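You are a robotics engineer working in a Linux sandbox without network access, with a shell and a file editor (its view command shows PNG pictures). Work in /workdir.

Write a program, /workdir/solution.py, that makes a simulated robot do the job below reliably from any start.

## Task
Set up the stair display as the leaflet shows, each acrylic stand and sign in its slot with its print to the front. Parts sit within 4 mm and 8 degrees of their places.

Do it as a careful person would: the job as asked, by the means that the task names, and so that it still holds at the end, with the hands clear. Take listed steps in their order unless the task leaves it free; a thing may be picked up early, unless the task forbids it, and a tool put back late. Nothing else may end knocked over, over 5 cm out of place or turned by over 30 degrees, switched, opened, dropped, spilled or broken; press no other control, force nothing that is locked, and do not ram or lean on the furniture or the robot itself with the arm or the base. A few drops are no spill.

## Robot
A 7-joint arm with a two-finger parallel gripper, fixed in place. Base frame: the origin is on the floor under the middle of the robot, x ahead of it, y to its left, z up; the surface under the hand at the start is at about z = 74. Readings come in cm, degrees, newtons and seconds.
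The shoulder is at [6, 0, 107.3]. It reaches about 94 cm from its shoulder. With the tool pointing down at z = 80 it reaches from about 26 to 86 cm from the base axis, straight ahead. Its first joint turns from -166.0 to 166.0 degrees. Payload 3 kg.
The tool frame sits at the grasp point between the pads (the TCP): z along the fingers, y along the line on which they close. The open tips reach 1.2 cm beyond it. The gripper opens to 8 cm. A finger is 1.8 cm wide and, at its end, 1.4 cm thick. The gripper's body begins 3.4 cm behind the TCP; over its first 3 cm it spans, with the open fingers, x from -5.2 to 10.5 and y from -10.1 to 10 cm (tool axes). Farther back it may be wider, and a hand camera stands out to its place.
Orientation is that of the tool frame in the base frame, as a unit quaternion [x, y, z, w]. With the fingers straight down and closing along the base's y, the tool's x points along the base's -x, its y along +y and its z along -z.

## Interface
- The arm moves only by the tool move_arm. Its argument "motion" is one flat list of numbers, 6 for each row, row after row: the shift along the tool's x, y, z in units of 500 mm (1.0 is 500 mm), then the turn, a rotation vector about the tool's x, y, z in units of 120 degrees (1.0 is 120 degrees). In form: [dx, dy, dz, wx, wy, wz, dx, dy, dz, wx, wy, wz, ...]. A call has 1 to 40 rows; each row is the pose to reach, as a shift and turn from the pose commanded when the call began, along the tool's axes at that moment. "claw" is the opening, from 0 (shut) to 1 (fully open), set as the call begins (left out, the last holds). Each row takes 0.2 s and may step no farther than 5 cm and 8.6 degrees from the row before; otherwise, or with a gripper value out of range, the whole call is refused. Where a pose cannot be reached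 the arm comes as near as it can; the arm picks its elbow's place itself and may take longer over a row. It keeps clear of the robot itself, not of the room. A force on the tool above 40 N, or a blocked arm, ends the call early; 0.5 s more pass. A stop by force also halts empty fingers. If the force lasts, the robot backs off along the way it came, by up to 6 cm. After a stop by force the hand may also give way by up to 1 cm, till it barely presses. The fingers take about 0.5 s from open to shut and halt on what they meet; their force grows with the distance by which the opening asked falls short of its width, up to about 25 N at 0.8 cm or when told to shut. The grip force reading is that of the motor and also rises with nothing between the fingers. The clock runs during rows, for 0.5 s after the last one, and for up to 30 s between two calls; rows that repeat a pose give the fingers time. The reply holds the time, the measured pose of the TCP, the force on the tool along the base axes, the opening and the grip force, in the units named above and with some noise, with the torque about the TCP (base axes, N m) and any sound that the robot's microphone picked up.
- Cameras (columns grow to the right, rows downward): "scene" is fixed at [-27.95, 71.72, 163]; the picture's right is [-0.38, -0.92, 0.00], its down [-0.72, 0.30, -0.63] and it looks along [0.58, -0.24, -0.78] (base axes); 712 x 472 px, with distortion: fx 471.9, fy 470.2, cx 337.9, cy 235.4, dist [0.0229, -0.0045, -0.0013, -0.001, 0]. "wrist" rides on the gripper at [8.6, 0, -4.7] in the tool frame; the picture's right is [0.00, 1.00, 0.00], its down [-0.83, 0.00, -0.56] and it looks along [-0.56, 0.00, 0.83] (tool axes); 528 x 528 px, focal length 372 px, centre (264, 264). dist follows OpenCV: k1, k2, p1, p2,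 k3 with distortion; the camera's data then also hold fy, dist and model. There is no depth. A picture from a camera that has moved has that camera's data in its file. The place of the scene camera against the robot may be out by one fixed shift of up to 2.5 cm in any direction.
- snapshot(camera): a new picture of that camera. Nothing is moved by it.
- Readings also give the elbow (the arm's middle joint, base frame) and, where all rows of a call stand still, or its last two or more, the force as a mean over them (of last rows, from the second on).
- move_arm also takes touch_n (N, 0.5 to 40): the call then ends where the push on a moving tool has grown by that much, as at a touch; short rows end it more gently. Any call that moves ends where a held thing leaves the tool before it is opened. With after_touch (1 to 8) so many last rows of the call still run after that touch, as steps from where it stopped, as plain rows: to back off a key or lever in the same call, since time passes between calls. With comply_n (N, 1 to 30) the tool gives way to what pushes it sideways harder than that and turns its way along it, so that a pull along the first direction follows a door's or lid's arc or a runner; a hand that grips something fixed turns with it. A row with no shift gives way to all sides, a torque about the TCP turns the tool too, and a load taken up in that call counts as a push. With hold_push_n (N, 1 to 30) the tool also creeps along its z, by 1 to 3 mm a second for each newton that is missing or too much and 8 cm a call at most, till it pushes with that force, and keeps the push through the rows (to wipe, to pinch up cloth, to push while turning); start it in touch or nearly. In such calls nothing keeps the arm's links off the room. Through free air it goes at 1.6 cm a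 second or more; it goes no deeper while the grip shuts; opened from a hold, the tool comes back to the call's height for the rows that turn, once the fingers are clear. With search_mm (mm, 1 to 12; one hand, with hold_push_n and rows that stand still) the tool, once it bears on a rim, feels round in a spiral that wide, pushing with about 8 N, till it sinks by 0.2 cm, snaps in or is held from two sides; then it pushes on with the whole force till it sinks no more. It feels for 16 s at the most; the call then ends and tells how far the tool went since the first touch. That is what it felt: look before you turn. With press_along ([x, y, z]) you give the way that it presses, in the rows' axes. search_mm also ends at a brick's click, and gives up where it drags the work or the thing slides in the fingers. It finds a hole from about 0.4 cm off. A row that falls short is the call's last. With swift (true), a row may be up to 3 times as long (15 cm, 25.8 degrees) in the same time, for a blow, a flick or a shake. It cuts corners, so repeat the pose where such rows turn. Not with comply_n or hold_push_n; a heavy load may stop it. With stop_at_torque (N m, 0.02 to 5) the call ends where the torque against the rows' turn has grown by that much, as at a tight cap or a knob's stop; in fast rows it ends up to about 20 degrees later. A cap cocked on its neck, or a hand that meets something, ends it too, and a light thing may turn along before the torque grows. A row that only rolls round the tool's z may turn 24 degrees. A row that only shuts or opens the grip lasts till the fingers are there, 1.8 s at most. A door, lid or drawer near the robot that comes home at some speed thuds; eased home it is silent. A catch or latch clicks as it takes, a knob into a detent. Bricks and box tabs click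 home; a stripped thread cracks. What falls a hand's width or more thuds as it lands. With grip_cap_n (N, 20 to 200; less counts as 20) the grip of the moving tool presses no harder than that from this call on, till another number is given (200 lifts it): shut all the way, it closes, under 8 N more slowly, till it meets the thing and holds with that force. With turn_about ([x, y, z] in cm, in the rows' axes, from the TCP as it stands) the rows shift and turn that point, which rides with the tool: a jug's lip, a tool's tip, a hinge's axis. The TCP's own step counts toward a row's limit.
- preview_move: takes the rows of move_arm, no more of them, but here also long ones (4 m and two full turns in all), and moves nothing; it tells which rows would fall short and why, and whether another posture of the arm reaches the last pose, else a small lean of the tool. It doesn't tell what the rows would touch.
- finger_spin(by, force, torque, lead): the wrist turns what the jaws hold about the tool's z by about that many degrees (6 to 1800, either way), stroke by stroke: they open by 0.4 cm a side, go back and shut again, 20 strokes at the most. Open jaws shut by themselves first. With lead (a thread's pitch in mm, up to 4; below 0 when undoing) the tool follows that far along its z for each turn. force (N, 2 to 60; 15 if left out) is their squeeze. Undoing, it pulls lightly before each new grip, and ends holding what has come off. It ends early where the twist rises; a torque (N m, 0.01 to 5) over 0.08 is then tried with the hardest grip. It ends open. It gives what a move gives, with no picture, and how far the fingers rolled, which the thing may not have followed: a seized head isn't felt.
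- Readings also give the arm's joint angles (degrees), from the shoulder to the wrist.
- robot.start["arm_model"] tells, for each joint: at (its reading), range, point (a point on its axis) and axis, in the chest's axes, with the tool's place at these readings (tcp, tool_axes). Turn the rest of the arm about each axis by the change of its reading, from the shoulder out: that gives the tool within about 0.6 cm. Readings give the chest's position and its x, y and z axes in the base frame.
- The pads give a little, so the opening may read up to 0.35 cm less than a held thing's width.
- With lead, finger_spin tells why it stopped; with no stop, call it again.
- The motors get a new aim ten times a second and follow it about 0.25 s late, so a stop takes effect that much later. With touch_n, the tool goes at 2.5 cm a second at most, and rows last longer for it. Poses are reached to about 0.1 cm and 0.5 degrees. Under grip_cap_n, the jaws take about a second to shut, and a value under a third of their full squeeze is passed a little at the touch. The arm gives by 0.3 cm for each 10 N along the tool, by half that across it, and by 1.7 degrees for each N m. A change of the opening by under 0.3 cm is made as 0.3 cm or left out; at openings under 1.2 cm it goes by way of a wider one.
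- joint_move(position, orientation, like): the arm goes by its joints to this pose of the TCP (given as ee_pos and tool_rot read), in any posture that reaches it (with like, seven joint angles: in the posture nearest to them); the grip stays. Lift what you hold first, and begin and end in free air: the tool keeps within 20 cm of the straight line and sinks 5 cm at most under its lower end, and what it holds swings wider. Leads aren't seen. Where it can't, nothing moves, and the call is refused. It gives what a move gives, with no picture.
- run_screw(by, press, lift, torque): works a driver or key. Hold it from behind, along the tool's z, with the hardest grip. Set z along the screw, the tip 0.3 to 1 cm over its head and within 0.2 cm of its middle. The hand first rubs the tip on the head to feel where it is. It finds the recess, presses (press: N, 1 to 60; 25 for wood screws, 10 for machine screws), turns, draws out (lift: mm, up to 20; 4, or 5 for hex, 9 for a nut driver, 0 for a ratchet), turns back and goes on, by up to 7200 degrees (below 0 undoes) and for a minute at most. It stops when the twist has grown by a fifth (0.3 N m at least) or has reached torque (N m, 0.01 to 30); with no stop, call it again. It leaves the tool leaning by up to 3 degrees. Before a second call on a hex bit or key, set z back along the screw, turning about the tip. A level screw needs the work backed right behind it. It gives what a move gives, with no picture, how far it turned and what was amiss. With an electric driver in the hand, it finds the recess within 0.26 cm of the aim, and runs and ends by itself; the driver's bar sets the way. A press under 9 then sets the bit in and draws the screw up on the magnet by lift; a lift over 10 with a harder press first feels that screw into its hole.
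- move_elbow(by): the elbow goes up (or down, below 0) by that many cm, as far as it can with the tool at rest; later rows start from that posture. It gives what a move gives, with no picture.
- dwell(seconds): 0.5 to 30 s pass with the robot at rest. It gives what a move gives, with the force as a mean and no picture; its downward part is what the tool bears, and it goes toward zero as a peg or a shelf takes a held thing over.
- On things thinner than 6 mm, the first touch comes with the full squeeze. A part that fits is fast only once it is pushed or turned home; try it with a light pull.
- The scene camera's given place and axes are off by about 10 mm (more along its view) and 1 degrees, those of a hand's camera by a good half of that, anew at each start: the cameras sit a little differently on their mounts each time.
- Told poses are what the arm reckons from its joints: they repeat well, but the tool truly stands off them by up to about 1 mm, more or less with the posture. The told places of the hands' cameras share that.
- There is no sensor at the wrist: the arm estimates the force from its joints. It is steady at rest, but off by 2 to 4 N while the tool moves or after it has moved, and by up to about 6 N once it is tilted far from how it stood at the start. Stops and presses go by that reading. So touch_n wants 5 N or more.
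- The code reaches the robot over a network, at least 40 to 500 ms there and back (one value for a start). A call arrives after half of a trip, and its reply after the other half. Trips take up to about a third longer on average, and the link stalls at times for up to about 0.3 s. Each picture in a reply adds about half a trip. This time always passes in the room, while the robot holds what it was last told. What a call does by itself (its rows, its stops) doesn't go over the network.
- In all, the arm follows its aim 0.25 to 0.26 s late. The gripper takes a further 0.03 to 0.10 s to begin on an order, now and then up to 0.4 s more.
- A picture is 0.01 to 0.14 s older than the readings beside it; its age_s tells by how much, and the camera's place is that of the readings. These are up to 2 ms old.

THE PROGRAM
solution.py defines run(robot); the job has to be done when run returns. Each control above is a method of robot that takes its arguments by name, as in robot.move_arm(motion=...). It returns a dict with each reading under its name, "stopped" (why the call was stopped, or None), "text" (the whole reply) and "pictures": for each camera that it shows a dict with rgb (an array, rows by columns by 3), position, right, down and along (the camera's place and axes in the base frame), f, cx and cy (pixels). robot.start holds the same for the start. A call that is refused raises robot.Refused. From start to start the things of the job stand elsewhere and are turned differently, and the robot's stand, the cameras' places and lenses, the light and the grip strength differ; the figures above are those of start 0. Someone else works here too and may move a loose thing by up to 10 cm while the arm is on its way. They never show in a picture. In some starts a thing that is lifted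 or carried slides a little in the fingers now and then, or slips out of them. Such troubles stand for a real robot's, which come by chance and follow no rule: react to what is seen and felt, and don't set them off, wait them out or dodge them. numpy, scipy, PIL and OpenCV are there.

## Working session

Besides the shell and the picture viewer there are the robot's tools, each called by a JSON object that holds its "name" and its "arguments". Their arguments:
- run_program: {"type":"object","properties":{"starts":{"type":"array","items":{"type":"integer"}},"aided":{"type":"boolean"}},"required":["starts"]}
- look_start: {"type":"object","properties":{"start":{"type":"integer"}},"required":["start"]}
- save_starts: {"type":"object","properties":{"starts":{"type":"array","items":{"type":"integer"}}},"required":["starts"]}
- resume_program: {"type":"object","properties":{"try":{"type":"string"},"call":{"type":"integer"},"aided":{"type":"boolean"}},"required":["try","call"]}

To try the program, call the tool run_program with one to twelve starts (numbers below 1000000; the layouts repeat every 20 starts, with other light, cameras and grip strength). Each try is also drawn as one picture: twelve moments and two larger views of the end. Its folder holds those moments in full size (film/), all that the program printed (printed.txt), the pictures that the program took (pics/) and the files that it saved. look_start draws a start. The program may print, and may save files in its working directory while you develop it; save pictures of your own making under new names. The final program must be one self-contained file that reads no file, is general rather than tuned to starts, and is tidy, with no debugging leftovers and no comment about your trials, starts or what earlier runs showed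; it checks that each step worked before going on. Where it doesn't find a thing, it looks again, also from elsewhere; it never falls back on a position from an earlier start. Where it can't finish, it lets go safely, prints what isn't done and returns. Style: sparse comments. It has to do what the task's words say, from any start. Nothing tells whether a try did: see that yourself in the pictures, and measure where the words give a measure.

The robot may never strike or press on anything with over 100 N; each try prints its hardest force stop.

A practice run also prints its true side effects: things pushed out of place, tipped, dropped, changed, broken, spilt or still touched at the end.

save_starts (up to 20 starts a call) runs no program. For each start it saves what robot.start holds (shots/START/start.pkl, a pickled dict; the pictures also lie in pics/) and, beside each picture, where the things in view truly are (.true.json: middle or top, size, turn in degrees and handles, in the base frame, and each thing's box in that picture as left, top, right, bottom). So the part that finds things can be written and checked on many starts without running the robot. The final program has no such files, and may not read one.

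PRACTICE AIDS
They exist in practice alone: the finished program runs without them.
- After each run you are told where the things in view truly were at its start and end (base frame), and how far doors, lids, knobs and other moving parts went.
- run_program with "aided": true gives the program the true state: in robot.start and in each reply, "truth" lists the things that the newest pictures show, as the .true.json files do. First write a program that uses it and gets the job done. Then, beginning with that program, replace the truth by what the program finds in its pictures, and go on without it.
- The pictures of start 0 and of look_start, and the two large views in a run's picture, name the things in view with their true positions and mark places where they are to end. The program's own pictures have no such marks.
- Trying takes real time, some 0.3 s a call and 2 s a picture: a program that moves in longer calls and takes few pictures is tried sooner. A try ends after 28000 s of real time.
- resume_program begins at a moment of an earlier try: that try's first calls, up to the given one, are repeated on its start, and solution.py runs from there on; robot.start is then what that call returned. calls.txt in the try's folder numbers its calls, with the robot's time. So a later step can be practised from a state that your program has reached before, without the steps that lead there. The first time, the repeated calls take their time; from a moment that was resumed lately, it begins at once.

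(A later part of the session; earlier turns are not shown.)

```bash
cd /workdir && cat dev/src/40_grasp.py dev/src/50_world.py
```

```text
# ---------------------------------------------------------------- the hand and its grips

def finger_boxes(gap):
    g = gap / 2
    return [(-.9, .9, g, g + 1.45, -.7, 1.2), (-1, 1, g, g + 2, -1.6, -.7), (-1.05, 1.05, g, g + 2.6, -3.4, -1.6)]


def hand_boxes(gap):
    """The hand's half with y above zero: fingers, palm, motor, camera, its stalk and the wrist."""
    return np.array(finger_boxes(gap) + [
        (-1.8, 1.8, -9.6, 9.6, -4.8, -3.35), (-2.3, 2.3, -10, 10, -12, -4.8), (-4.2, 0, -1.8, 1.8, -9, -3.65),
        (-5.3, 0, -1.8, 1.8, -9, -4.35), (6.7, 10.6, -1.8, 1.8, -7.4, -3.35), (0, 9, -1.2, 1.2, -11, -5.5),
        (-5, 5, -5, 5, -30, -10)]).reshape(-1, 3, 2)


def hand_points(gap):
    points = np.vstack([np.stack(np.meshgrid(*[np.linspace(a, b, int((b - a) / 2.5) + 2) for a, b in box]), -1)
                        .reshape(-1, 3) for box in hand_boxes(gap)])
    return np.vstack([points, points * (1, -1, 1)])


CAMERA = np.array([8.6, 0, -4.7])
FINGER = Shape([box_corners(b) for b in finger_boxes(0)], step=1.0)


def forearm_balls(tools):
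    wrist, way = posture(tools)[3:]
    return np.stack([wrist - way * d for d in (0, 9, 18)], 1)


def clearance(tools, gaps, points, support=TABLE):
    """Room between hand poses and points, up to 1 cm. Fingertips may come down to the support's height."""
    room = np.ones(len(tools))
    for i, (T, gap, balls) in enumerate(zip(tools, gaps, forearm_balls(tools))):
        boxes = hand_boxes(gap)
        middle, half = boxes.mean(2), (boxes[..., 1] - boxes[..., 0]) / 2
        lowest = T[2, 3] + middle @ (T[2, 0], -abs(T[2, 1]), T[2, 2]) - half @ abs(T[2, :3])
        if lowest[0] < TABLE - .1:
            room[i] = 0
            continue
        room[i] = min(1, lowest[1:].min() - TABLE, balls[:, 2].min() - 7 - TABLE)
        near = points[points[:, 2] > min(lowest.min(), balls[:, 2].min() - 7) - 1]
        if len(near) and room[i] > 0:
            if balls[:, 2].min() - 8 < near[:, 2].max():
                room[i] = min(room[i], np.sqrt(((near[::4, None] - balls) ** 2).sum(2).min()) - 7)
            p = (near - T[:3, 3]) @ T[:3, :3]
            p[:, 1] = abs(p[:, 1])
            keep = (p[:, 2] < 2.2) & (p[:, 1] < 11) & (p[:, 0] > -6.3) & (p[:, 0] < 11.6)
            d = np.linalg.norm(np.maximum(abs(p[keep, None] - middle) - half, 0), axis=2)
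            d[(near[keep, 2] < support + .12) & (lowest[0] > support - .1), 0] = 1
            room[i] = min(room[i], d.min(initial=1))
    return room


Grip = namedtuple("Grip", "tool width cost flat rough", defaults=[False])


def pinch(tcp, way, across, width, cost, flat=False):
    return [Grip(pose(tcp, np.array([np.cross(y, way), y, way]).T), width, cost, flat) for y in (across, -across)]


def face_grips(shape, centre, angles, overlaps, cost=0.0):
    """Grips on the two faces, coming in over the outline toward a point of it."""
    grips = []
    for angle in angles:
        way = rot(np.radians(angle) * Z) @ -Y
        rim = shape.entry(centre - 30 * way, way[None])[0] - 30
        for overlap in overlaps if np.isfinite(rim) else ():
            grips += pinch(centre + way * (rim + overlap - 1.2), way, Z, shape.high[2] - shape.low[2],
                           cost + (max(2.2 - overlap, 0) / .8) ** 2 + (angle / 60) ** 2 * (abs(angle) < 60))
    return grips


def edge_grips(site, width, tilts, depths, cost):
    """Grips across an upright part's width, with the site that far behind the fingertips."""
    ways = [rot(np.radians(tilt) * X) @ -Y for tilt in tilts]
    return [g for way in ways for depth in depths
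            for g in pinch(site + way * (depth - 1.2), way, X, width, cost + (max(1.3 - depth, 0) / .7) ** 2)]


def flat_grips(shape, site, across, width, tilts, cost, sides=(1, -1), lift=.07):
    """Grips across a part that lies on a face, with the fingertips just off what it lies on."""
    pad = np.mgrid[-.88:.89:.11, -.6:1.21:.1].reshape(2, -1).T
    half, along = (shape.high[2] - shape.low[2]) / 2, np.cross(across, Z)
    grips = []
    for side, tilt in itertools.product(sides, tilts):
        way = rot(np.radians(tilt) * across) @ (-side * Z)
        points = pad @ np.array([np.cross(across, way), way])
        height = side * points[:, 2] - (side * points[:, 2]).min() + lift
        touching = points[height < 2 * half].mean(0)
        rise = lift - half - (side * points[:, 2]).min()
        grips += pinch(site - along * (touching @ along) + side * rise * Z, way, across, width, cost, True)
    return grips


def slanted_grips(shape, site, across, width):
    """Grips across a part that leans, with the fingertips just above its lower edge."""
    thickness, grips = shape.high[2] - shape.low[2], []
    for side, roll, tilt in itertools.product((1, -1), np.radians(both(8, 16, 24, 30)), both(0, 25)):
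        R = rot(roll * np.cross(across, Z))
        way, drop = R @ rot(np.radians(tilt) * across) @ (-side * Z), width * abs(np.sin(roll))
        tips = site - side * R[:, 2] * ((drop + thickness * np.cos(roll)) / 2 - .1 - abs(tilt) / 70)
        if drop < 2.1 and width > 3:
            grips += pinch(tips - 1.2 * way, way, R @ across, width * np.cos(roll) + thickness * abs(np.sin(roll)), 1 + drop)
    return grips


def rough_grips(shape, centres, spans):
    """Grips from all round, good enough to get a part out of an awkward place. A span is a site, an axis and a width."""
    grips = [g for c in centres for g in face_grips(shape, np.array(c, float), range(-180, 180, 15), (1.0, 1.6, 2.2))]
    for site, across, width in spans:
        grips += flat_grips(shape, np.array(site, float), across, width, range(-55, 56, 10), .5)
        for angle, depth in itertools.product(range(0, 360, 12), (.7, 1.3)):
            way = rot(np.radians(angle) * across) @ Z
            grips += pinch(site + way * (depth - 1.2), way, across, width, 1.6 - depth)
        grips += slanted_grips(shape, np.array(site, float), across, width)
    return [g._replace(rough=True, cost=g.cost + np.linalg.norm(g.tool[:3, 3] - shape.middle) / 3) for g in grips]


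def diagonals(shape):
    """Spans across a small flat shape, slantwise, whose two ends the pads can hold."""
    spans = []
    for angle in (20, 40, 60, 120, 140, 160):
        axis = rot(np.radians(angle) * Z) @ X
        ends = shape.corners[np.argsort(shape.corners @ axis)[[0, -1]]] * (1, 1, 0)
        if np.linalg.norm(np.cross(ends[1] - ends[0], axis)) < 1.2:
            spans.append((ends.mean(0), axis, (ends[1] - ends[0]) @ axis))
    return spans


def both(*angles):
    return sorted({a * s for a in angles for s in (1, -1)})


def stand_grips(shape):
    right, left = (shape.corners[shape.corners[:, 0] * s > (shape.corners[:, 0] * s).max() - .03] for s in (1, -1))
    shorter = min((right, left), key=lambda side: np.ptp(side[:, 1]))
    site = np.array([shape.middle[0], shorter[:, 1].mean(), 0])
    width = shape.high[0] - shape.low[0]
    depths = (.6, .95, 1.3)
    if np.ptp(shorter[:, 1]) > 2:
        site[1], depths = shorter[:, 1].max(), (1.1, 1.4, 1.8, 2.3)
    grips = face_grips(shape, 3.6 * Y, both(0, 15, 30, 45, 75), (1.0, 1.25, 1.5, 1.8, 2.2, 2.7))
    grips += edge_grips(site, width, both(0, 8, 15, 24, 35, 45), depths, 1.0)
    site[1] = min(site[1], 4.35)
    grips += flat_grips(shape, site, X, width, both(0, 15, 25, 35, 40, 45, 50), 1.5)
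    spans = [(site, X, width), (shape.middle * Y, Y, shape.high[1]), (.05 * Y, X, 2), *diagonals(shape)]
    return grips + rough_grips(shape, [3.3 * Y], spans)


LYING = both(0, 15, 25, 35, 42, 48)
GRIPS = {shape: stand_grips(shape) for shape in STANDS.values()}
# Held by its faces, a panel pivots in the fingers at a light touch.
GRIPS[PANEL] = (edge_grips(np.array([5.2, 10.2, 0]), 5.2, both(0, 10, 20, 27, 34, 41, 48), (1.6, 2.0, 2.4), 0)
                + face_grips(PANEL, np.array([5.2, 8, 0]), both(0, 15, 30, 45), (2.4, 3.2, 3.9), 2.0)
                + face_grips(PANEL, np.array([0, 4, 0]), (0, 15, 30, 45), (1.8, 2.6), 1.5)
                + flat_grips(PANEL, np.array([5.2, 8.7, 0]), X, 5.2, LYING, 1.5)
                + flat_grips(PANEL, np.array([0, 3.8, 0]), Y, 7.6, both(0, 20), 2.5)
                + flat_grips(PANEL, np.array([-5.2, 2.0, 0]), Y, 4.0, both(0, 20), 3.0)
                + rough_grips(PANEL, [(5.2, 8, 0), (5.2, 2.5, 0), (0, 3, 0), (-5.2, 1.5, 0)],
                              [((5.2, 8.7, 0), X, 5.2), ((-.2, 3.8, 0), Y, 7.6), ((-5.4, 2, 0), Y, 4)]))
# With the camera close to it, a shelf would hide everything else.
GRIPS[SHELF] = [g._replace(cost=g.cost + (max(7 - abs(apply(g.tool, CAMERA)[2] + .5), 0) / 1.8) ** 2)
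                for x in (0, -3.2, 3.2, -7, 7)
                for g in flat_grips(SHELF, np.array([x, 0, -.5]), Y, 4.4, both(0, 12, 18, 25, 38), (x / 4) ** 2, lift=.14)]
GRIPS[SHELF] += [g for s in (1, -1) for tilt in both(0, 25) for way in [rot(np.radians(tilt) * Z) @ (s * Y)]
                 for g in pinch(np.array([3.2, -1.4 * s, -.5]), way, Z, 1.0, 2.0)]
GRIPS[SHELF] += rough_grips(SHELF, [(-9, 0, -.5), (9, 0, -.5)], [((x, 0, -.5), Y, 4.4) for x in (-11, -7, -3, 3, 7, 11)])
GRIPS[PLATE] = (face_grips(PLATE, 2 * Y, both(0, 7, 15, 180), (.9, 1.05, 1.2, 1.4, 1.7, 2.2))
                + [g for x in (-1, 1) for g in face_grips(PLATE, np.array([3.2 * x, 2.2, 0]),
                                                          [-x * a for a in (0, 35, 45, 55, 90)], (1.2, 1.7, 2.4), 1)]
                + [g for x in (-3.8, 0, 3.8) for g in flat_grips(PLATE, np.array([x, 2, 0]), Y, 4.0, LYING, 1.5)]
                + rough_grips(PLATE, [(x, 2, 0) for x in (-3, 0, 3)], [((x, 2, 0), Y, 4) for x in (-4.2, 0, 4.2)]))


# ---------------------------------------------------------------- what stands where, and what to do next

class Seat(namedtuple("Seat", "slot proper host local depth")):
    """A place for a part: in a slot of that depth, or lying on the table."""

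    @property
    def T(self):
        return self.local if self.host is None else self.host.T @ self.local


Step = namedtuple("Step", "cost part take grip seat release run_up", defaults=[0])
REGRIP_COST = 5.0
FLAT = [turn(Z, a) @ turn(Y, flip) for a in range(0, 360, 45) for flip in (0, 180)]
POSTURES = np.array([turn(Z, a) @ turn(Y, b) @ turn(X, c) @ DOWN
                     for a in range(0, 360, 45) for b in both(0, 15, 30, 45) for c in both(0, 20, 30, 40, 50)])


def effort(tools):
    """The cost of working with the tool in these poses."""
    tilt = np.degrees(np.arccos(np.clip(-tools[:, 2, 2], -1, 1)))
    return np.where(tilt > 62, np.inf, strain(tools) + (tilt / 45) ** 2 + 3 * np.clip(-tools[:, 2, 0] - .1, 0, 1) ** 2)


class World:
    def __init__(self):
        self.base = Body("base", BASE, ("wood",))
        self.tray = Body("tray", TRAY, ("wood",))
        self.rack = Body("rack", RACK, ("wood",))
        self.leaflet = Body("leaflet", LEAFLET, ("white",))
        self.panels = [Body("side panel", PANEL, ("pink",)) for _ in range(2)]
        self.shelves = [Body("shelf", SHELF, ("teal", "glaring teal")) for _ in range(3)]
        self.stands = [Body(name, shape, ("white", name)) for name, shape in STANDS.items()]
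        self.plate = Body("name plate", PLATE, ("navy", "dull navy"))
        self.parts = [*self.panels, *self.shelves, *self.stands, self.plate]
        self.bodies = [self.base, self.tray, self.rack, self.leaflet, *self.parts]
        self.bare = np.zeros((0, 2))
        for shelf in self.shelves:
            shelf.least_fit = .72

    def known(self, *without):
        return [b for b in self.bodies if b.T is not None and b not in without]

    def group(self, body):
        """A body and all that rides on it."""
        return [body] + [r for b in self.known() if b.host is body for r in self.group(b)]

    def move(self, body, move):
        for b in self.group(body):
            b.T = move @ b.T

    def holder(self, slot):
        return next((p for p in self.parts if p.seat and p.seat.slot == slot), None)

    def points(self, *without):
        return np.vstack([np.zeros((0, 3))] + [apply(b.T, b.shape.points) for b in self.known(*without)])

    def seats(self, part):
        """The slots that are free for a part, in every way that it goes in."""
        def ways(slot, host, T, depth, final=False):
            return [Seat(slot, final and not a, host, T @ turn(Z, a) @ UPRIGHT, depth) for a in (0, 180)]

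        seats = []
        if part.shape is PANEL:
            for s in (-1, 1):
                seats += ways(("groove", s), self.base, shift(10.8 * s, 1.2, -1.4) @ turn(Z, 90), 1.4, True)
                seats += ways(("rack", s), self.rack, shift(0, 3 * s, -1.2), 1.2)
        elif part.shape is SHELF:
            seats = [Seat(("step", k), True, self.base, shift(0, 1 + y, h - .4) @ turn(Z, a), 1.0)
                     for k, (y, h) in enumerate(STEPS) for a in (0, 180)]
        elif part.shape is PLATE:
            seats = ways("front", self.base, shift(0, -8.5, -1.4), 1.4, True)
            seats += ways("tray", self.tray, shift(0, 11.75, -1), 1.0)
            seats += [s._replace(proper=False, local=s.local @ shift(0, 5, 0) @ turn(Z, a) @ shift(0, -2, 0))
                      for s in seats for a in (90, -90)]
        else:
            for k, (x, y) in enumerate(TRAY_SLOTS):
                seats += ways(("tray", k), self.tray, shift(x, y, -1), 1.0)
            for k, j in itertools.product(range(3), range(3)):
                shelf = self.holder(("step", k))
                if shelf:
                    way = round(shelf.T[:3, 0] @ self.base.T[:3, 0])
                    T = turn(Z, 90 - 90 * way) @ shift(6.4 * (j - 1), 0, -1)
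                    seats += ways(("shelf", k, j), shelf, T, 1.0, ROWS[k][j] == part.name)
        return [s for s in seats if s.host.T is not None and self.holder(s.slot) in (None, part)]

    def covered(self, part, T):
        """Whether another part lies loose over the place that a part takes up at pose T."""
        for other in self.parts:
            if other is not part and other.T is not None and not other.seat:
                under = apply(other.T, other.shape.points) - np.arange(.4, 14, .4)[:, None, None] * Z
                under = apply(inv(T), under.reshape(-1, 3))
                under = under[((under > part.shape.low) & (under < part.shape.high)).all(1)]
                if (part.shape.distance(under) < 0).any():
                    return True
        return False

    def open_seats(self, part):
        return [s for s in self.seats(part) if not self.covered(part, s.T)]

    def spots(self, part):
        """The three freest spots of the table within easy reach."""
        room = cKDTree(self.points(part)[::5, :2]).query(self.bare)[0]
        radius = np.linalg.norm(self.bare - SHOULDER[:2], axis=1)
        value = np.minimum(room, 16) - .15 * abs(radius - 56) - .05 * np.linalg.norm(self.bare - part.middle[:2], axis=1)
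        value[room < min(part.shape.radius + 2, 11)] = -np.inf
        spots = []
        while len(spots) < 3 and np.isfinite(value).any():
            spots.append(self.bare[value.argmax()])
            value[np.linalg.norm(self.bare - spots[-1], axis=1) < 14] = -np.inf
        return spots

    def table_seats(self, part, turns=FLAT):
        """Ways to rest a part, turned in any of these ways, on the freest spots."""
        points = self.points(part)[::5] * (1, 1, 0) + TABLE * Z
        seats = []
        for spot, R in itertools.product(self.spots(part), turns):
            corners = apply(R, part.shape.corners - part.shape.middle)
            T = shift(*spot, TABLE - corners[:, 2].min()) @ R @ shift(*-part.shape.middle)
            if part.shape.distance(apply(inv(T), points[np.linalg.norm(points[:, :2] - spot, axis=1) < 16])).min(initial=9) > 1.5:
                seats.append(Seat(None, False, None, T, 0.0))
        return seats

    def spare_seats(self, part):
        """Places where a part may wait."""
        return [s for s in self.open_seats(part) if s.host in (self.tray, self.rack)] + self.table_seats(part)

    def resting(self, part, grip):
        """Where to lay a part down that is held by any grip, as flat as the hand allows; None if nowhere."""
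        seats = self.table_seats(part, POSTURES @ pose(R=grip.tool[:3, :3].T))
        if not seats:
            return None
        poses = np.array([s.T for s in seats])
        tools, points = poses @ grip.tool, self.points(part)
        cost = effort(tools) + (np.degrees(np.arccos(np.minimum(abs(poses[:, 2, 2]), 1))) / 25) ** 2
        cost += np.linalg.norm(poses[:, :2, 3] - part.middle[:2], axis=1) / 60
        free = (i for i in np.argsort(cost)[:np.isfinite(cost).sum()]
                if clearance(tools[i:i + 1], [grip.width + 1.2], points)[0] > .3)
        return next((seats[i] for i in free), None)

    def costs(self, part, T, points, wanted):
        """For each of a part's grips, the cost of having the hand on it at pose T."""
        grips = GRIPS[part.shape]
        tools = T @ np.array([g.tool for g in grips])
        cost = np.where(wanted, effort(tools), np.inf)
        check = np.flatnonzero(np.isfinite(cost))
        if len(check):
            points = points[np.linalg.norm(points[:, :2] - apply(T, part.shape.middle)[:2], axis=1) < 42]
            room = clearance(tools[check], [max(1.3, grips[i].width + .55) for i in check], points,
                             apply(T, part.shape.corners)[:, 2].min())
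            cost[check] += np.where(room > .1, (np.clip(.6 - room, 0, 1) / .28) ** 2, np.inf)
        return cost

    def releases(self, part, seat):
        """Poses, relative to the seat, in which a part may be let go to drop the rest of the way."""
        if part.shape is PANEL and seat.host:
            # Its low end goes in first: caught on the rim, it would swing round in the fingers.
            return [(0.0, shift(.03, .18, 0) @ turn(Z, 1.3))]
        found = [(0.0, np.eye(4))]
        if seat.proper and part.shape not in (PANEL, SHELF):
            found.append((.8, shift(0, seat.depth - .6, 0)))
            leans = ((4, .7), (5, .7), (6, .6), (6, .7), (7, .6)) if part.shape is PLATE else ((4, .55),)
            found += [(1.5 + (lean / 5) ** 2 + 4 * (.7 - inside), shift(0, seat.depth, 0) @ turn(X, lean) @ shift(0, -inside, 0))
                      for lean, inside in leans]
        return found

    def takes(self, part, points):
        """For each grip, the cost of taking a part with it and the part's pose as it does: far off, it may be leant."""
        grips = GRIPS[part.shape]
        own = np.array([g.cost for g in grips]) + part.doubts
        leans = (0, 4, -4, 7, -7, 10, -10) if part.seat and part.shape is not SHELF and part.shape is not PANEL else (0,)
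        poses = np.array([shift(0, 2, 0) @ turn(X, lean) @ shift(0, -2, 0) for lean in leans])
        costs, wanted = [], np.array([not g.rough for g in grips])
        for lean, take in zip(leans, poses):
            costs.append(own + (lean / 4) ** 2 + self.costs(part, part.T @ take, points, wanted))
            if not lean:
                wanted &= np.array([g.width < 1 for g in grips]) & (posture(part.T @ [g.tool for g in grips])[0] > 70)
        return np.min(costs, axis=0), poses[np.argmin(costs, axis=0)]

    def steps(self, part, seats):
        """Ways to take a part straight to one of the seats."""
        points = self.points(part)
        start, takes = self.takes(part, points)
        steps = []
        for seat in seats:
            for extra, release in self.releases(part, seat):
                cost = start + extra + self.costs(part, seat.T @ release, points, np.isfinite(start))
                steps += [Step(cost[i], part, takes[i], i, seat, release) for i in np.flatnonzero(np.isfinite(cost))]
        return steps

    def detours(self, part, goals):
        """First steps of the ways to a goal on which the part is put down and gripped anew, the best first."""
        grips, points = GRIPS[part.shape], self.points(part)
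        own = np.array([g.cost for g in grips]) + REGRIP_COST
        exact = np.array([not g.rough for g in grips])
        start, takes = self.takes(part, points)
        if not goals or not np.isfinite(start).any():
            return []
        seats = [s for s in self.open_seats(part) if not s.proper and part.shape is not SHELF] + self.table_seats(part)
        seats = [s for s in seats if max(apart(s.T, part.T)) > 1]
        if not seats:
            return []
        table = np.array([self.costs(part, s.T, points, exact) for s in seats])
        finish = np.min([extra + self.costs(part, s.T @ release, points, exact)
                         for s in goals for extra, release in self.releases(part, s)], axis=0)
        for _ in range(4):
            left = (table + own + finish).min(1)
            finish = np.minimum(finish, (table + left[:, None]).min(0))
        cost = start + REGRIP_COST + table + left[:, None]
        order = [np.unravel_index(i, cost.shape) for i in np.argsort(cost, axis=None)[:200]]
        return [Step(cost[k, i], part, takes[i], i, seats[k], self.releases(part, seats[k])[0][1])
                for k, i in order if np.isfinite(cost[k, i])]

    def loose_grips(self, part):
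        """Any grips at all with which a fallen part can be lifted out, with their costs, the best first."""
        grips = GRIPS[part.shape]
        cost = [g.cost for g in grips] + self.costs(part, part.T, self.points(part), True) + part.doubts
        return ((cost[i], i) for i in np.argsort(cost)[:min(120, np.isfinite(cost).sum())]
                if self.run_up(part, grips[i].tool, grips[i].width) is not None)

    def rescues(self, part, goals):
        """Ways to take a fallen part as it comes and lay it on the bare table."""
        steps = [Step(cost, part, np.eye(4), i, self.resting(part, GRIPS[part.shape][i]), np.eye(4))
                 for cost, i in (() if part.seat else itertools.islice(self.loose_grips(part), 8))]
        return [s for s in steps if s.seat]

    def options(self, parts, goals, ways):
        """Steps for any of the parts that the hand has room for, those of the first ways first."""
        for way in ways:
            steps = sorted((s for p in parts for s in way(p, goals(p))), key=lambda s: s.cost)
            steps = (s if s.part.seat else s._replace(run_up=self.run_up(s.part, *GRIPS[s.part.shape][s.grip][:2]))
                     for s in steps[:80])
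            yield from itertools.islice((s for s in steps if s.run_up is not None), 12)

    def blockers(self, part):
        """The fewest seated parts, the last to go in first, that keep the hand from a fallen part."""
        def free_without(parts):
            poses = [p.T for p in parts]
            for p in parts:
                p.T = None
            free = next(self.loose_grips(part), None) is not None
            for p, T in zip(parts, poses):
                p.T = T
            return free

        out = sorted((p for p in self.parts if p.seat and p.seat.proper and p.shape is not PANEL),
                     key=lambda p: (p.shape is not SHELF, p.middle[2]))
        if not free_without(out):
            return []
        for p in list(out):
            under = any(q is p.host or q.shape is p.shape is SHELF and q.middle[2] < p.middle[2] for q in out)
            if not under and free_without([q for q in out if q is not p]):
                out.remove(p)
        return out[::-1]

    def around(self, part):
        """Points on the things near a part, but for those that it has pushed aside."""
        found = [apply(b.T, b.shape.points) for b in self.known(part)]
        found = np.vstack([p for p in found if part.shape.distance(apply(inv(part.T), p)).min() > -.15])
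        return found[np.linalg.norm(found[:, :2] - part.middle[:2], axis=1) < part.shape.radius + 11]

    def run_up(self, part, hold, width, carries=True):
        """How far back along its fingers the hand is free to rise from a loose part; None if it never is."""
        points, around, T = self.points(*[part][carries:]), self.around(part), part.T @ hold
        points = points[np.linalg.norm(points[:, :2] - T[:2, 3], axis=1) < 35]
        for back in (0, 2, 4, 6, 9):
            path = np.array([shift(0, 0, .3) @ T @ shift(0, 0, -d) for d in range(back)]
                            + [shift(0, 0, h) @ T @ shift(0, 0, -back) for h in (.3, 1, 2, 3, 4.5, 6, 8, 10, 12, 15)])
            if not np.isfinite(strain(path[:back + 1])).all() or clearance(path, [width + .7] * len(path), points).min() < .05:
                continue
            if not carries or all(part.shape.distance(apply(hold @ inv(P), around)).min(initial=0) > -.2 for P in path):
                return back
        return None

    def drags(self, part):
        """Ways to draw a part to a more open place under the shut fingertips: a tool pose, its run-up and a shift."""
        points, middle, floor = self.points(part), part.middle, part.corners[:, 2].min()
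        walls, around = (p[p[:, 2] > floor + .3] for p in (points, self.around(part)))
        moves = np.array([rot(np.radians(a) * Z) @ (d, 0, 0) for a in range(0, 360, 15) for d in (3, 6, 9)] + [0 * X])
        ends = (middle + moves)[:, :2]
        radius = np.linalg.norm(ends - SHOULDER[:2], axis=1)
        value = np.minimum(cKDTree(walls[:, :2]).query(ends)[0], 12) - 2 * np.maximum(abs(radius - 56) - 18, 0)
        good = (value > value[-1] + 1) & (cKDTree(self.bare).query(ends)[0] < 3)
        for k in np.flatnonzero(good):
            room = [part.shape.distance(apply(inv(part.T), around - t * moves[k])).min(initial=1) for t in np.linspace(0, 1, 7)]
            good[k] = min(room) > min(room[0], .5) - .15
        sites = part.shape.skin[part.shape.skin[:, 1, 2] * part.T[2, 2] > .5, 0]
        inner = sites * (1, 1, 0) + part.shape.middle * Z
        sites = apply(part.T, sites[np.all([part.shape.distance(inner + .7 * d) < .01 for d in (X, Y, -X, -Y)], axis=0)])
        tips = [turn(Z, a) @ turn(Y, t) @ DOWN @ shift(-.9 * np.sign(t), 0, -1.2) for a in range(0, 360, 30)
                for t in both(0, 15, 30, 45, 58)]
        tools = np.array([pose(site) @ tip for site in sites for tip in tips]).reshape(-1, 4, 4)
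        cost = effort(tools) + np.repeat(np.linalg.norm(sites - middle, axis=1) / part.shape.radius, len(tips))
        for i in np.argsort(cost)[:min(1500, np.isfinite(cost).sum() * good.any())]:
            T = tools[i]
            back = self.run_up(part, inv(part.T) @ T, -.7, False) if clearance(T[None], [0], points, floor)[0] > .2 else None
            # Pulled, a part trails the fingers; pushed, it swings round.
            worth = value - .1 * np.linalg.norm(moves, axis=1) + .3 * unit(moves) @ (sites[i // len(tips)] - middle)
            for k in sorted(np.flatnonzero(good & (back is not None)), key=lambda k: -worth[k]):
                path = np.array([pose(t * moves[k]) @ T for t in (.25, .5, .75, 1)])
                if np.isfinite(strain(path)).all() and clearance(path, [0] * 4, points, floor).min() > .2:
                    yield T, back, moves[k]
                    break
```

```bash
cd /workdir && cat dev/src/60_hand.py dev/src/70_find.py
```

```text
# ---------------------------------------------------------------- moving about and looking

class Trouble(Exception):
    """A step did not work; what is known of the things has been brought up to date."""


class Dropped(Trouble):
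    pass


class Stuck(Trouble):
    """Trying again at once would not help."""


class Relief:
    """Heights of the known things, widened by a margin."""

    def __init__(self, points):
        self.height = np.full((300, 300), TABLE)
        np.maximum.at(self.height, self.cells(points), points[:, 2])
        self.height = maximum_filter(self.height, 5)

    @staticmethod
    def cells(points):
        return tuple(np.moveaxis(np.clip(points[..., :2] + 150, 0, 299).astype(int), -1, 0))

    def lift(self, tools, points):
        """How far each pose has to rise for the hand, with these points on it, to pass over everything."""
        tools = np.array(tools)
        ring = np.array([(0, 0, -7), (5, 0, -4), (-5, 0, -4), (0, 5, -4), (0, -5, -4)])
        points = np.concatenate([points @ tools[:, :3, :3].transpose(0, 2, 1) + tools[:, None, :3, 3],
                                 (forearm_balls(tools)[:, :, None] + ring).reshape(len(tools), -1, 3)], 1)
        return np.maximum((self.height[self.cells(points)] + 1.8 - points[..., 2]).max(1), 0)


class Hand:
    """The arm with its camera, moving among the known things."""

    def __init__(self, robot, world):
        self.robot, self.world, self.arm = robot, world, Arm(robot)
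        self.camera = inv(self.arm.tool) @ View(robot.start["pictures"]["wrist"]).told
        self.mount, self.balance = np.eye(4), np.ones(3)
        self.held, self.hold, self.grip = None, None, None

    def snap(self):
        view = View(self.robot.snapshot(camera="wrist")["pictures"]["wrist"], self.mount, self.balance)
        view.tool = view.told @ inv(self.camera)
        view.hand = [Body("finger", FINGER, ("black",), view.tool @ turn(Z, a) @ shift(0, self.arm.gap / 2, 0))
                     for a in (0, 180)]
        if self.held:
            self.held.T = view.tool @ inv(self.hold)
        return view

    def bulk(self, gap):
        points = hand_points(gap)
        return np.vstack([points, apply(inv(self.hold), self.held.shape.points[::7])]) if self.held else points

    def relief(self):
        return Relief(self.world.points(self.held))

    def above(self, T, gap):
        return shift(0, 0, self.relief().lift([T], self.bulk(gap))[0]) @ T

    def route(self, A, B, gap, q7=None):
        """Straight up, over whatever is in the way, and straight down."""
        path = swing(A, B, q7)
        z = np.array([T[2, 3] for T in path])
        high = z + self.relief().lift(path, self.bulk(gap))
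        high = (high - .4 * abs(np.arange(len(z)) - np.arange(len(z))[:, None])).max(1)
        high = np.minimum(np.maximum.accumulate(high), np.maximum.accumulate(high[::-1])[::-1])
        return [shift(0, 0, h - T[2, 3]) @ T for T, h in zip(path, high)]

    def run(self, poses, gap=None, **options):
        reached = self.arm.run(poses, gap, **options)
        if self.held:
            self.held.T = self.arm.tool @ inv(self.hold)
            if self.arm.gap < self.grip.width - .3 - .1 * self.grip.width or "left the tool" in (self.arm.stopped or ""):
                raise Dropped(f"the {self.held.name} slipped out of the fingers")
        return reached

    def line(self, T, step=2.0, **options):
        return self.run(paced([self.arm.aim, T], step, step), **options)

    def travel(self, T, gap=None):
        start = self.arm.aim
        path = self.route(start, T, max(self.arm.gap, gap or 0), self.arm.joints[6])
        legs = [([start, path[0]], 2.5), (path, 3.2 if self.held else 4.5), ([path[-1], T], 1.4)]
        rows = [row for leg, step in legs if max(apart(leg[0], leg[-1])) > .05 for row in paced(leg, step, 1.6)]
        if not self.run(rows + [T], gap):
            blocked = self.arm.stopped
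            self.line(shift(0, 0, 3) @ self.arm.aim)
            raise Trouble(f"the arm did not get there ({blocked})")

    def look(self, target, distance, elevation, bearing=None, unlike=()):
        """A view of a point, from near the bearing if one is given, and from none like those in unlike."""
        bearings, tips = np.meshgrid(np.arange(0, 360, 15) + (bearing or 0), (0, -10, -20, -30, 10))
        bearings, tips = bearings.ravel(), tips.ravel()
        cameras = [pose(target) @ turn(Z, b - 90) @ turn(X, -90 - elevation - tip) @ turn(Z, 180) @ shift(0, 0, -distance)
                   for b, tip in zip(bearings, tips)]
        tools = np.array(cameras) @ inv(self.camera @ self.mount)
        lift = self.relief().lift(tools, self.bulk(8))
        tools[:, 2, 3] += lift
        cost = strain(tools) + (lift / 3) ** 2 + (tips / 8) ** 2 + [apart(T, self.arm.aim)[1] / 200 for T in tools]
        if bearing is not None:
            cost += (wrap(bearings - bearing) / 12) ** 2
        for view in unlike:
            cost += (np.clip(85 - abs(wrap(bearings - view.bearing)), 0, None) / 25) ** 2
        for i in np.argsort(cost)[:min(4, np.isfinite(cost).sum())]:
            try:
                self.travel(tools[i], None if self.held else 8)
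            except Dropped:
                raise
            except Trouble:
                continue
            view = self.snap()
            view.bearing = bearings[i]
            return view
        raise Trouble("no place to look from")


# ---------------------------------------------------------------- finding things

STILL = (.07, .07, .03, .05, .05, .2)
NUDGED = (.4, .4, .04, .05, .05, 1.2)
SHIFTED = (1.5, 1.5, .04, .05, .05, 4)


def polar(bearing, radius):
    return np.array([SHOULDER[0], SHOULDER[1], TABLE]) + rot(np.radians(bearing) * Z) @ (radius, 0, 0)


def bearing_of(point):
    return np.degrees(np.arctan2(point[1] - SHOULDER[1], point[0] - SHOULDER[0]))


def upright_frame(body):
    """A frame at a body's middle with z up and x along the body."""
    return level(pose(body.middle, body.T[:3, :3]), body.middle[2])


class Finder:
    def __init__(self, hand, world):
        self.hand, self.world = hand, world

    def refit(self, body, views, *sigmas, least=.45):
        """Fits a body with all that rides on it, and takes the result if it is good. False if it is not there."""
        group = self.world.group(body)
        found = least_move(group, views, self.world.known(*group), upright_frame(body), sigmas or (STILL, NUDGED))
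        hidden = found.count < 15
        if found.quality >= least and not hidden:
            self.world.move(body, found.move)
        return found.quality >= least or hidden

    def detect(self, body, guesses, views, sigma=(.8, .8, .25, .3, .3, 2.5), least=.42):
        """Puts a body, with what rides on it, at the guess that fits the pictures best."""
        was = body.T
        riders = [(b, inv(was) @ b.T) for b in self.world.group(body)] if was is not None else [(body, np.eye(4))]
        others = self.world.known(*[b for b, _ in riders])
        best, most = None, least - .12
        for T in guesses:
            centre = apply(T, body.shape.middle)[None]
            near = sorted(views, key=lambda v: np.linalg.norm(v.project(centre) - (264, 220)))[:2]
            found = fit([b.at(T @ local) for b, local in riders], near[:1 + (body.shape is LEAFLET)], others,
                        upright_frame(body.at(T)), sigma)
            if found.quality > most and found.first > least and found.count > 40:
                best, most = found.move @ T, found.quality
        if best is not None:
            for b, local in riders:
                b.T = best @ local
        return best is not None

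    def guesses(self, body, views, centre, reach):
        low, high = centre[:2] - reach, centre[:2] + reach
        if body.shape is LEAFLET:
            chart = Chart(views, TABLE + 1, low, high)
            white, other = chart.of("white"), chart.without("white")
            found = chart.match([(white, (41, 2, 0, 1.3)), (other, (41, 1.5, 0, -1)), (chart.of("table"), (44, 3, 0, -2)),
                                 (other, (49, 2, 0, 1), (44, 2, 0, 1))], 4, 5, 360)
            return [T @ turn(X, 60) for T in found]
        chart = Chart(views, TABLE + np.ptp(body.shape.corners[:, 2]), low, high)
        free = chart.free_of([b for b in self.world.known(body) if b.host is None])
        if body.shape is SHELF:
            return chart.blocks(SHELF, free * chart.of(*body.paints), chart.without(*body.paints), 3)
        inside = free * np.minimum(chart.of("wood") + .8 * chart.without("wood", "table"), 1)
        found = chart.blocks(body.shape, inside, chart.of("table", "pink") + .3 * chart.without("wood", "table", "pink"), 4)
        return [T @ turn(Z, a) for T in found for a in (0, 180)]

    def table_bearing(self):
        scene = View(self.hand.robot.start["pictures"]["scene"])
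        points = np.array([polar(b, r) for b in range(-130, 131, 3) for r in range(45, 90, 3)])
        pixels = scene.project(points)
        colours = scene.colours(pixels[None])[0] * gain_for(table_colours([scene]), "table")
        weight = (likeness(colours, ("table", "teal")) > .5) * scene.within(pixels)
        return bearing_of(weight @ points / weight.sum()) if weight.any() else 0.0

    def survey(self):
        hand, world = self.hand, self.world
        middle = self.table_bearing()
        hand.line(shift(0, 0, max(0, 112 - hand.arm.aim[2, 3])) @ hand.arm.aim, 4)
        views, missing = [], [world.base, world.leaflet, world.tray, *world.shelves, world.rack]
        for bearings, radius in (((-39, -13, 13, 39), 69), ((64, -64), 64), ((-52, -26, 0, 26, 52), 78), ((90, -90), 60)):
            views += [hand.look(polar(middle + b, radius), 54, 68, middle + b) for b in bearings]
            missing = self.spot(missing, views)
            if not missing:
                break
        else:
            raise Trouble("could not find the " + ", ".join(b.name for b in missing))
        near = []
        for distance, elevation in ((34, 62), (26, 78), (30, 60), (24, 70)):
            near.append(hand.look(world.base.T[:3, 3], distance, elevation, unlike=near))
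        for doubt in (1, .25):
            hand.mount, world.base.T = calibrate(world.base, views + near, hand.mount, doubt)
        for body in (world.leaflet, world.tray, world.rack, *world.shelves):
            self.refit(body, views + near, (.6, .6, .3, .3, .3, 1.5), least=.3)
            if body is not world.leaflet:
                world.move(body, level(body.T, TABLE + np.ptp(body.shape.corners[:, 2])) @ inv(body.T))
        chart = Chart(views, TABLE, (-95, -95), (100, 95))
        ground = np.maximum(cv2.blur(chart.of("table"), (5, 5)), maximum_filter(1 - chart.free_of(world.known()), 9))
        inner = cv2.erode(ground, cv2.getStructuringElement(cv2.MORPH_ELLIPSE, (29, 29)))
        world.bare = chart.low + 2 * np.argwhere(inner[::4, ::4] > .4)
        self.identify()
        self.orient_panels()

    def spot(self, missing, views):
        """Looks for things in the survey's pictures; gives back those not found."""
        world = self.world

        def detect(body):
            return self.detect(body, self.guesses(body, views, polar(0, 0), 104), views)

        if world.base in missing:
            self.balance(views, table_colours(views), "table")
            if not self.detect(world.base, self.guesses(world.base, views, polar(0, 0), 104), views, (1, 1, .6, 1, 1, 2.5)):
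                return missing
            top = np.mgrid[-8:8:.5, -6:6:.5, :1].reshape(3, -1).T
            samples = [face_colours(world.base, v, [], top) for v in views]
            self.balance(views, np.vstack([colours[seen] for colours, seen in samples]), "wood")
            for doubt in (1, .4):
                self.hand.mount, world.base.T = calibrate(world.base, views, self.hand.mount, doubt)
        left = []
        for body in missing:
            if body is world.tray:
                body.T = np.eye(4)
                world.plate.sit(next(s for s in world.seats(world.plate) if s.slot == "tray"))
                for k, part in enumerate(world.stands):
                    part.sit(next(s for s in world.seats(part) if s.slot == ("tray", k)))
            if body is world.rack:
                body.T = np.eye(4)
                for side, part in zip((-1, 1), world.panels):
                    part.sit(next(s for s in world.seats(part) if s.slot == ("rack", side)))
            if body is not world.base and not detect(body):
                for b in world.group(body):
                    b.T = None
                left.append(body)
        return left

    def balance(self, views, colours, paint):
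        gain = gain_for(colours, paint)
        self.hand.balance = self.hand.balance * gain
        for v in views:
            v.rgb = v.rgb * gain

    def identify(self):
        """Tells the stands in the tray apart by their prints."""
        world = self.world
        seats = [p.seat for p in world.stands]
        points = np.mgrid[-.9:1:.2, 2.4:4.3:.2, .25:.26].reshape(3, -1).T
        score = np.zeros((9, 9))
        for distance, elevation, side in ((30, 52, 0), (28, 48, 25), (28, 48, -25)):
            view = self.hand.look(apply(world.tray.T, np.array([0, -3, 2])), distance, elevation,
                                  heading(world.tray.T) + 90 + side)
            self.refit(world.tray, [view], NUDGED, least=.3)
            for k, there in enumerate(world.stands):
                colours, seen = face_colours(there, view, [], points)
                score[:, k] += [(likeness(colours, p.paints[1:]) * seen).mean() for p in world.stands]
            parts, places = linear_sum_assignment(-score)
            if score[parts, places].min() > .2:
                break
        for part, k in zip(world.stands, places):
            part.sit(seats[k])

    def orient_panels(self):
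        world = self.world
        views = [self.hand.look(apply(world.rack.T, 3 * Z), 32, 62, bearing_of(world.rack.middle))]
        for part in world.panels:
            ways = [s for s in world.seats(part) if s.slot == part.seat.slot]
            part.sit(max(ways, key=lambda s: fit([part.at(s.T)], views, world.known(part), s.T, np.full(6, .3)).quality))
        self.refit(world.rack, views, NUDGED, least=.3)

    def locate(self, body, view):
        """Brings the pose of a body, and of what it stands in, up to date. True if it has hardly moved."""
        root, was = body.root, body.T
        seen = self.refit(root, [view], least=root.least_fit) or self.refit(root, [view], SHIFTED, least=.72)
        if not seen:
            self.relocate(root)
        steady = apart(was, body.T)[0] < .4 and apart(was, body.T)[1] < 2
        if steady and not seen:
            root.least_fit *= .8
        return steady and seen

    def relocate(self, body):
        """Finds a body again that is no longer where it was."""
        views = []
        for distance in (42, 46, 36):
            views.append(self.hand.look(body.middle, distance, 75, unlike=views))
            if body in self.world.parts and body.shape is not SHELF:
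                break
            guesses = [body.T] + self.guesses(body, views, body.middle, 40)
            if distance == 36:
                guesses += [shift(x, y, 0) @ body.T for x in range(-10, 11, 4) for y in range(-10, 11, 4)]
            if self.detect(body, guesses, views, (1.2, 1.2, .1, .1, .1, 4), .55):
                return
        if body not in self.world.parts:
            raise Trouble(f"the {body.name} is not where it was")
        self.search(body, body.middle, views)

    def search(self, part, centre, views=()):
        """Finds a part that has fallen, however it lies."""
        hand, world = self.hand, self.world
        part.T = part.seat = part.host = None
        part.fallen, part.last = True, centre if part.last is None else part.last
        views, target = list(views), np.array([centre[0], centre[1], TABLE + 3])
        reach = 14 + part.shape.radius / 2
        for attempt in range(3):
            size = 24 + part.shape.radius
            for distance, elevation in ((size + 8 * attempt, 72), (size + 8 * attempt, 55), (size, 55 - 8 * attempt)):
                views.append(hand.look(target, distance, elevation, unlike=views[-2:]))
            for body in world.known(world.leaflet):
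                if body.host is None:
                    self.refit(body, views[-3:])
            T, quality = self.pose_from(part, views[-5:], target, reach + 9 * attempt)
            if T is None:
                continue
            target = apply(T, part.shape.middle)
            close = []
            for elevation in (70, 50):
                close.append(hand.look(target, 15 + part.shape.radius, elevation, unlike=close))
            views += self.see_faces(part.at(T), close, world.known())
            T, quality = self.pose_from(part, views[-5:], target, 4, [T])
            if T is not None and quality > .42:
                part.T, part.last, part.least_fit = T, None, min(part.least_fit, .75 * quality)
                self.settle(part)
                return
        raise Stuck(f"the {part.name} is not to be seen")

    def see_faces(self, body, views, others):
        """The views, and as many more of a body's faces as it takes to tell which of them has the print."""
        views = list(views)
        for normal in sorted((body.T[:3, 2], -body.T[:3, 2]), key=lambda n: n @ (body.middle - SHOULDER)) * 2:
            if abs(print_side(body, views, others)) < 1.2 and normal[2] > -.3:
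                elevation = np.clip(np.degrees(np.arcsin(np.clip(normal[2], -1, 1))), 35, 60) + 10 * (len(views) % 2)
                bearing = np.degrees(np.arctan2(-normal[1], -normal[0]))
                views.append(self.hand.look(body.middle, 17 + body.shape.radius, elevation, bearing))
        return views

    def pose_from(self, part, views, centre, reach, guesses=()):
        others = self.world.known(part)
        evidence = [Evidence(v, part.paints, others) for v in views]
        places = seeds(evidence, centre, reach, self.world.bare)
        levels = np.array([TABLE] + [b.corners[:, 2].max() for b in others if b.shape in (BASE, TRAY, SHELF)])
        found = [T for place in places for T in silhouette_search(part.shape, evidence, place, levels)]
        found += [s.T for s in self.world.seats(part)[::2]
                  if part.shape.distance(apply(inv(s.T), np.array([centre, *places]))).min() < 2]
        best, most = None, .25
        for T in [*guesses, *found]:
            for guess in lookalikes(part.at(T)):
                result = fit([guess], views, others, upright_frame(guess), np.r_[.3, .3, .3, np.ones(3) * 20 / part.shape.radius])
                guess.T = result.move @ guess.T
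                quality = result.quality * min(1, result.count / 60)
                if quality > most and print_side(guess, views, others) > -.3:
                    best, most = guess.T, quality
        return best, most

    def settle(self, part):
        """Takes a part as seated, or as lying flat, where it is that near to it."""
        world = self.world
        if part.shape is SHELF and part.T[2, 2] < 0:
            part.T = part.T @ shift(0, 0, -1) @ turn(X, 180)
        for seat in world.seats(part):
            if np.linalg.norm(part.corners - part.at(seat.T).corners, axis=1).max() < .4:
                part.sit(seat)
                return
        if abs(part.T[2, 2]) > np.cos(np.radians(15 / part.shape.radius)):
            centre = part.middle
            for host in [None] + [b for b in world.known(part) if b.shape in (BASE, TRAY, RACK, SHELF)]:
                z = (host.corners[:, 2].max() if host else TABLE) + np.ptp(part.shape.corners[:, 2]) / 2
                if abs(z - centre[2]) < .3 and (not host or host.shape.distance(apply(inv(host.T), centre[None] - .7 * Z)) < .1):
                    flat = level(part.T, z) @ turn(X, 180 * (part.T[2, 2] < 0))
                    part.T = pose((centre[0], centre[1], z), flat[:3, :3]) @ shift(*-part.shape.middle)
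```

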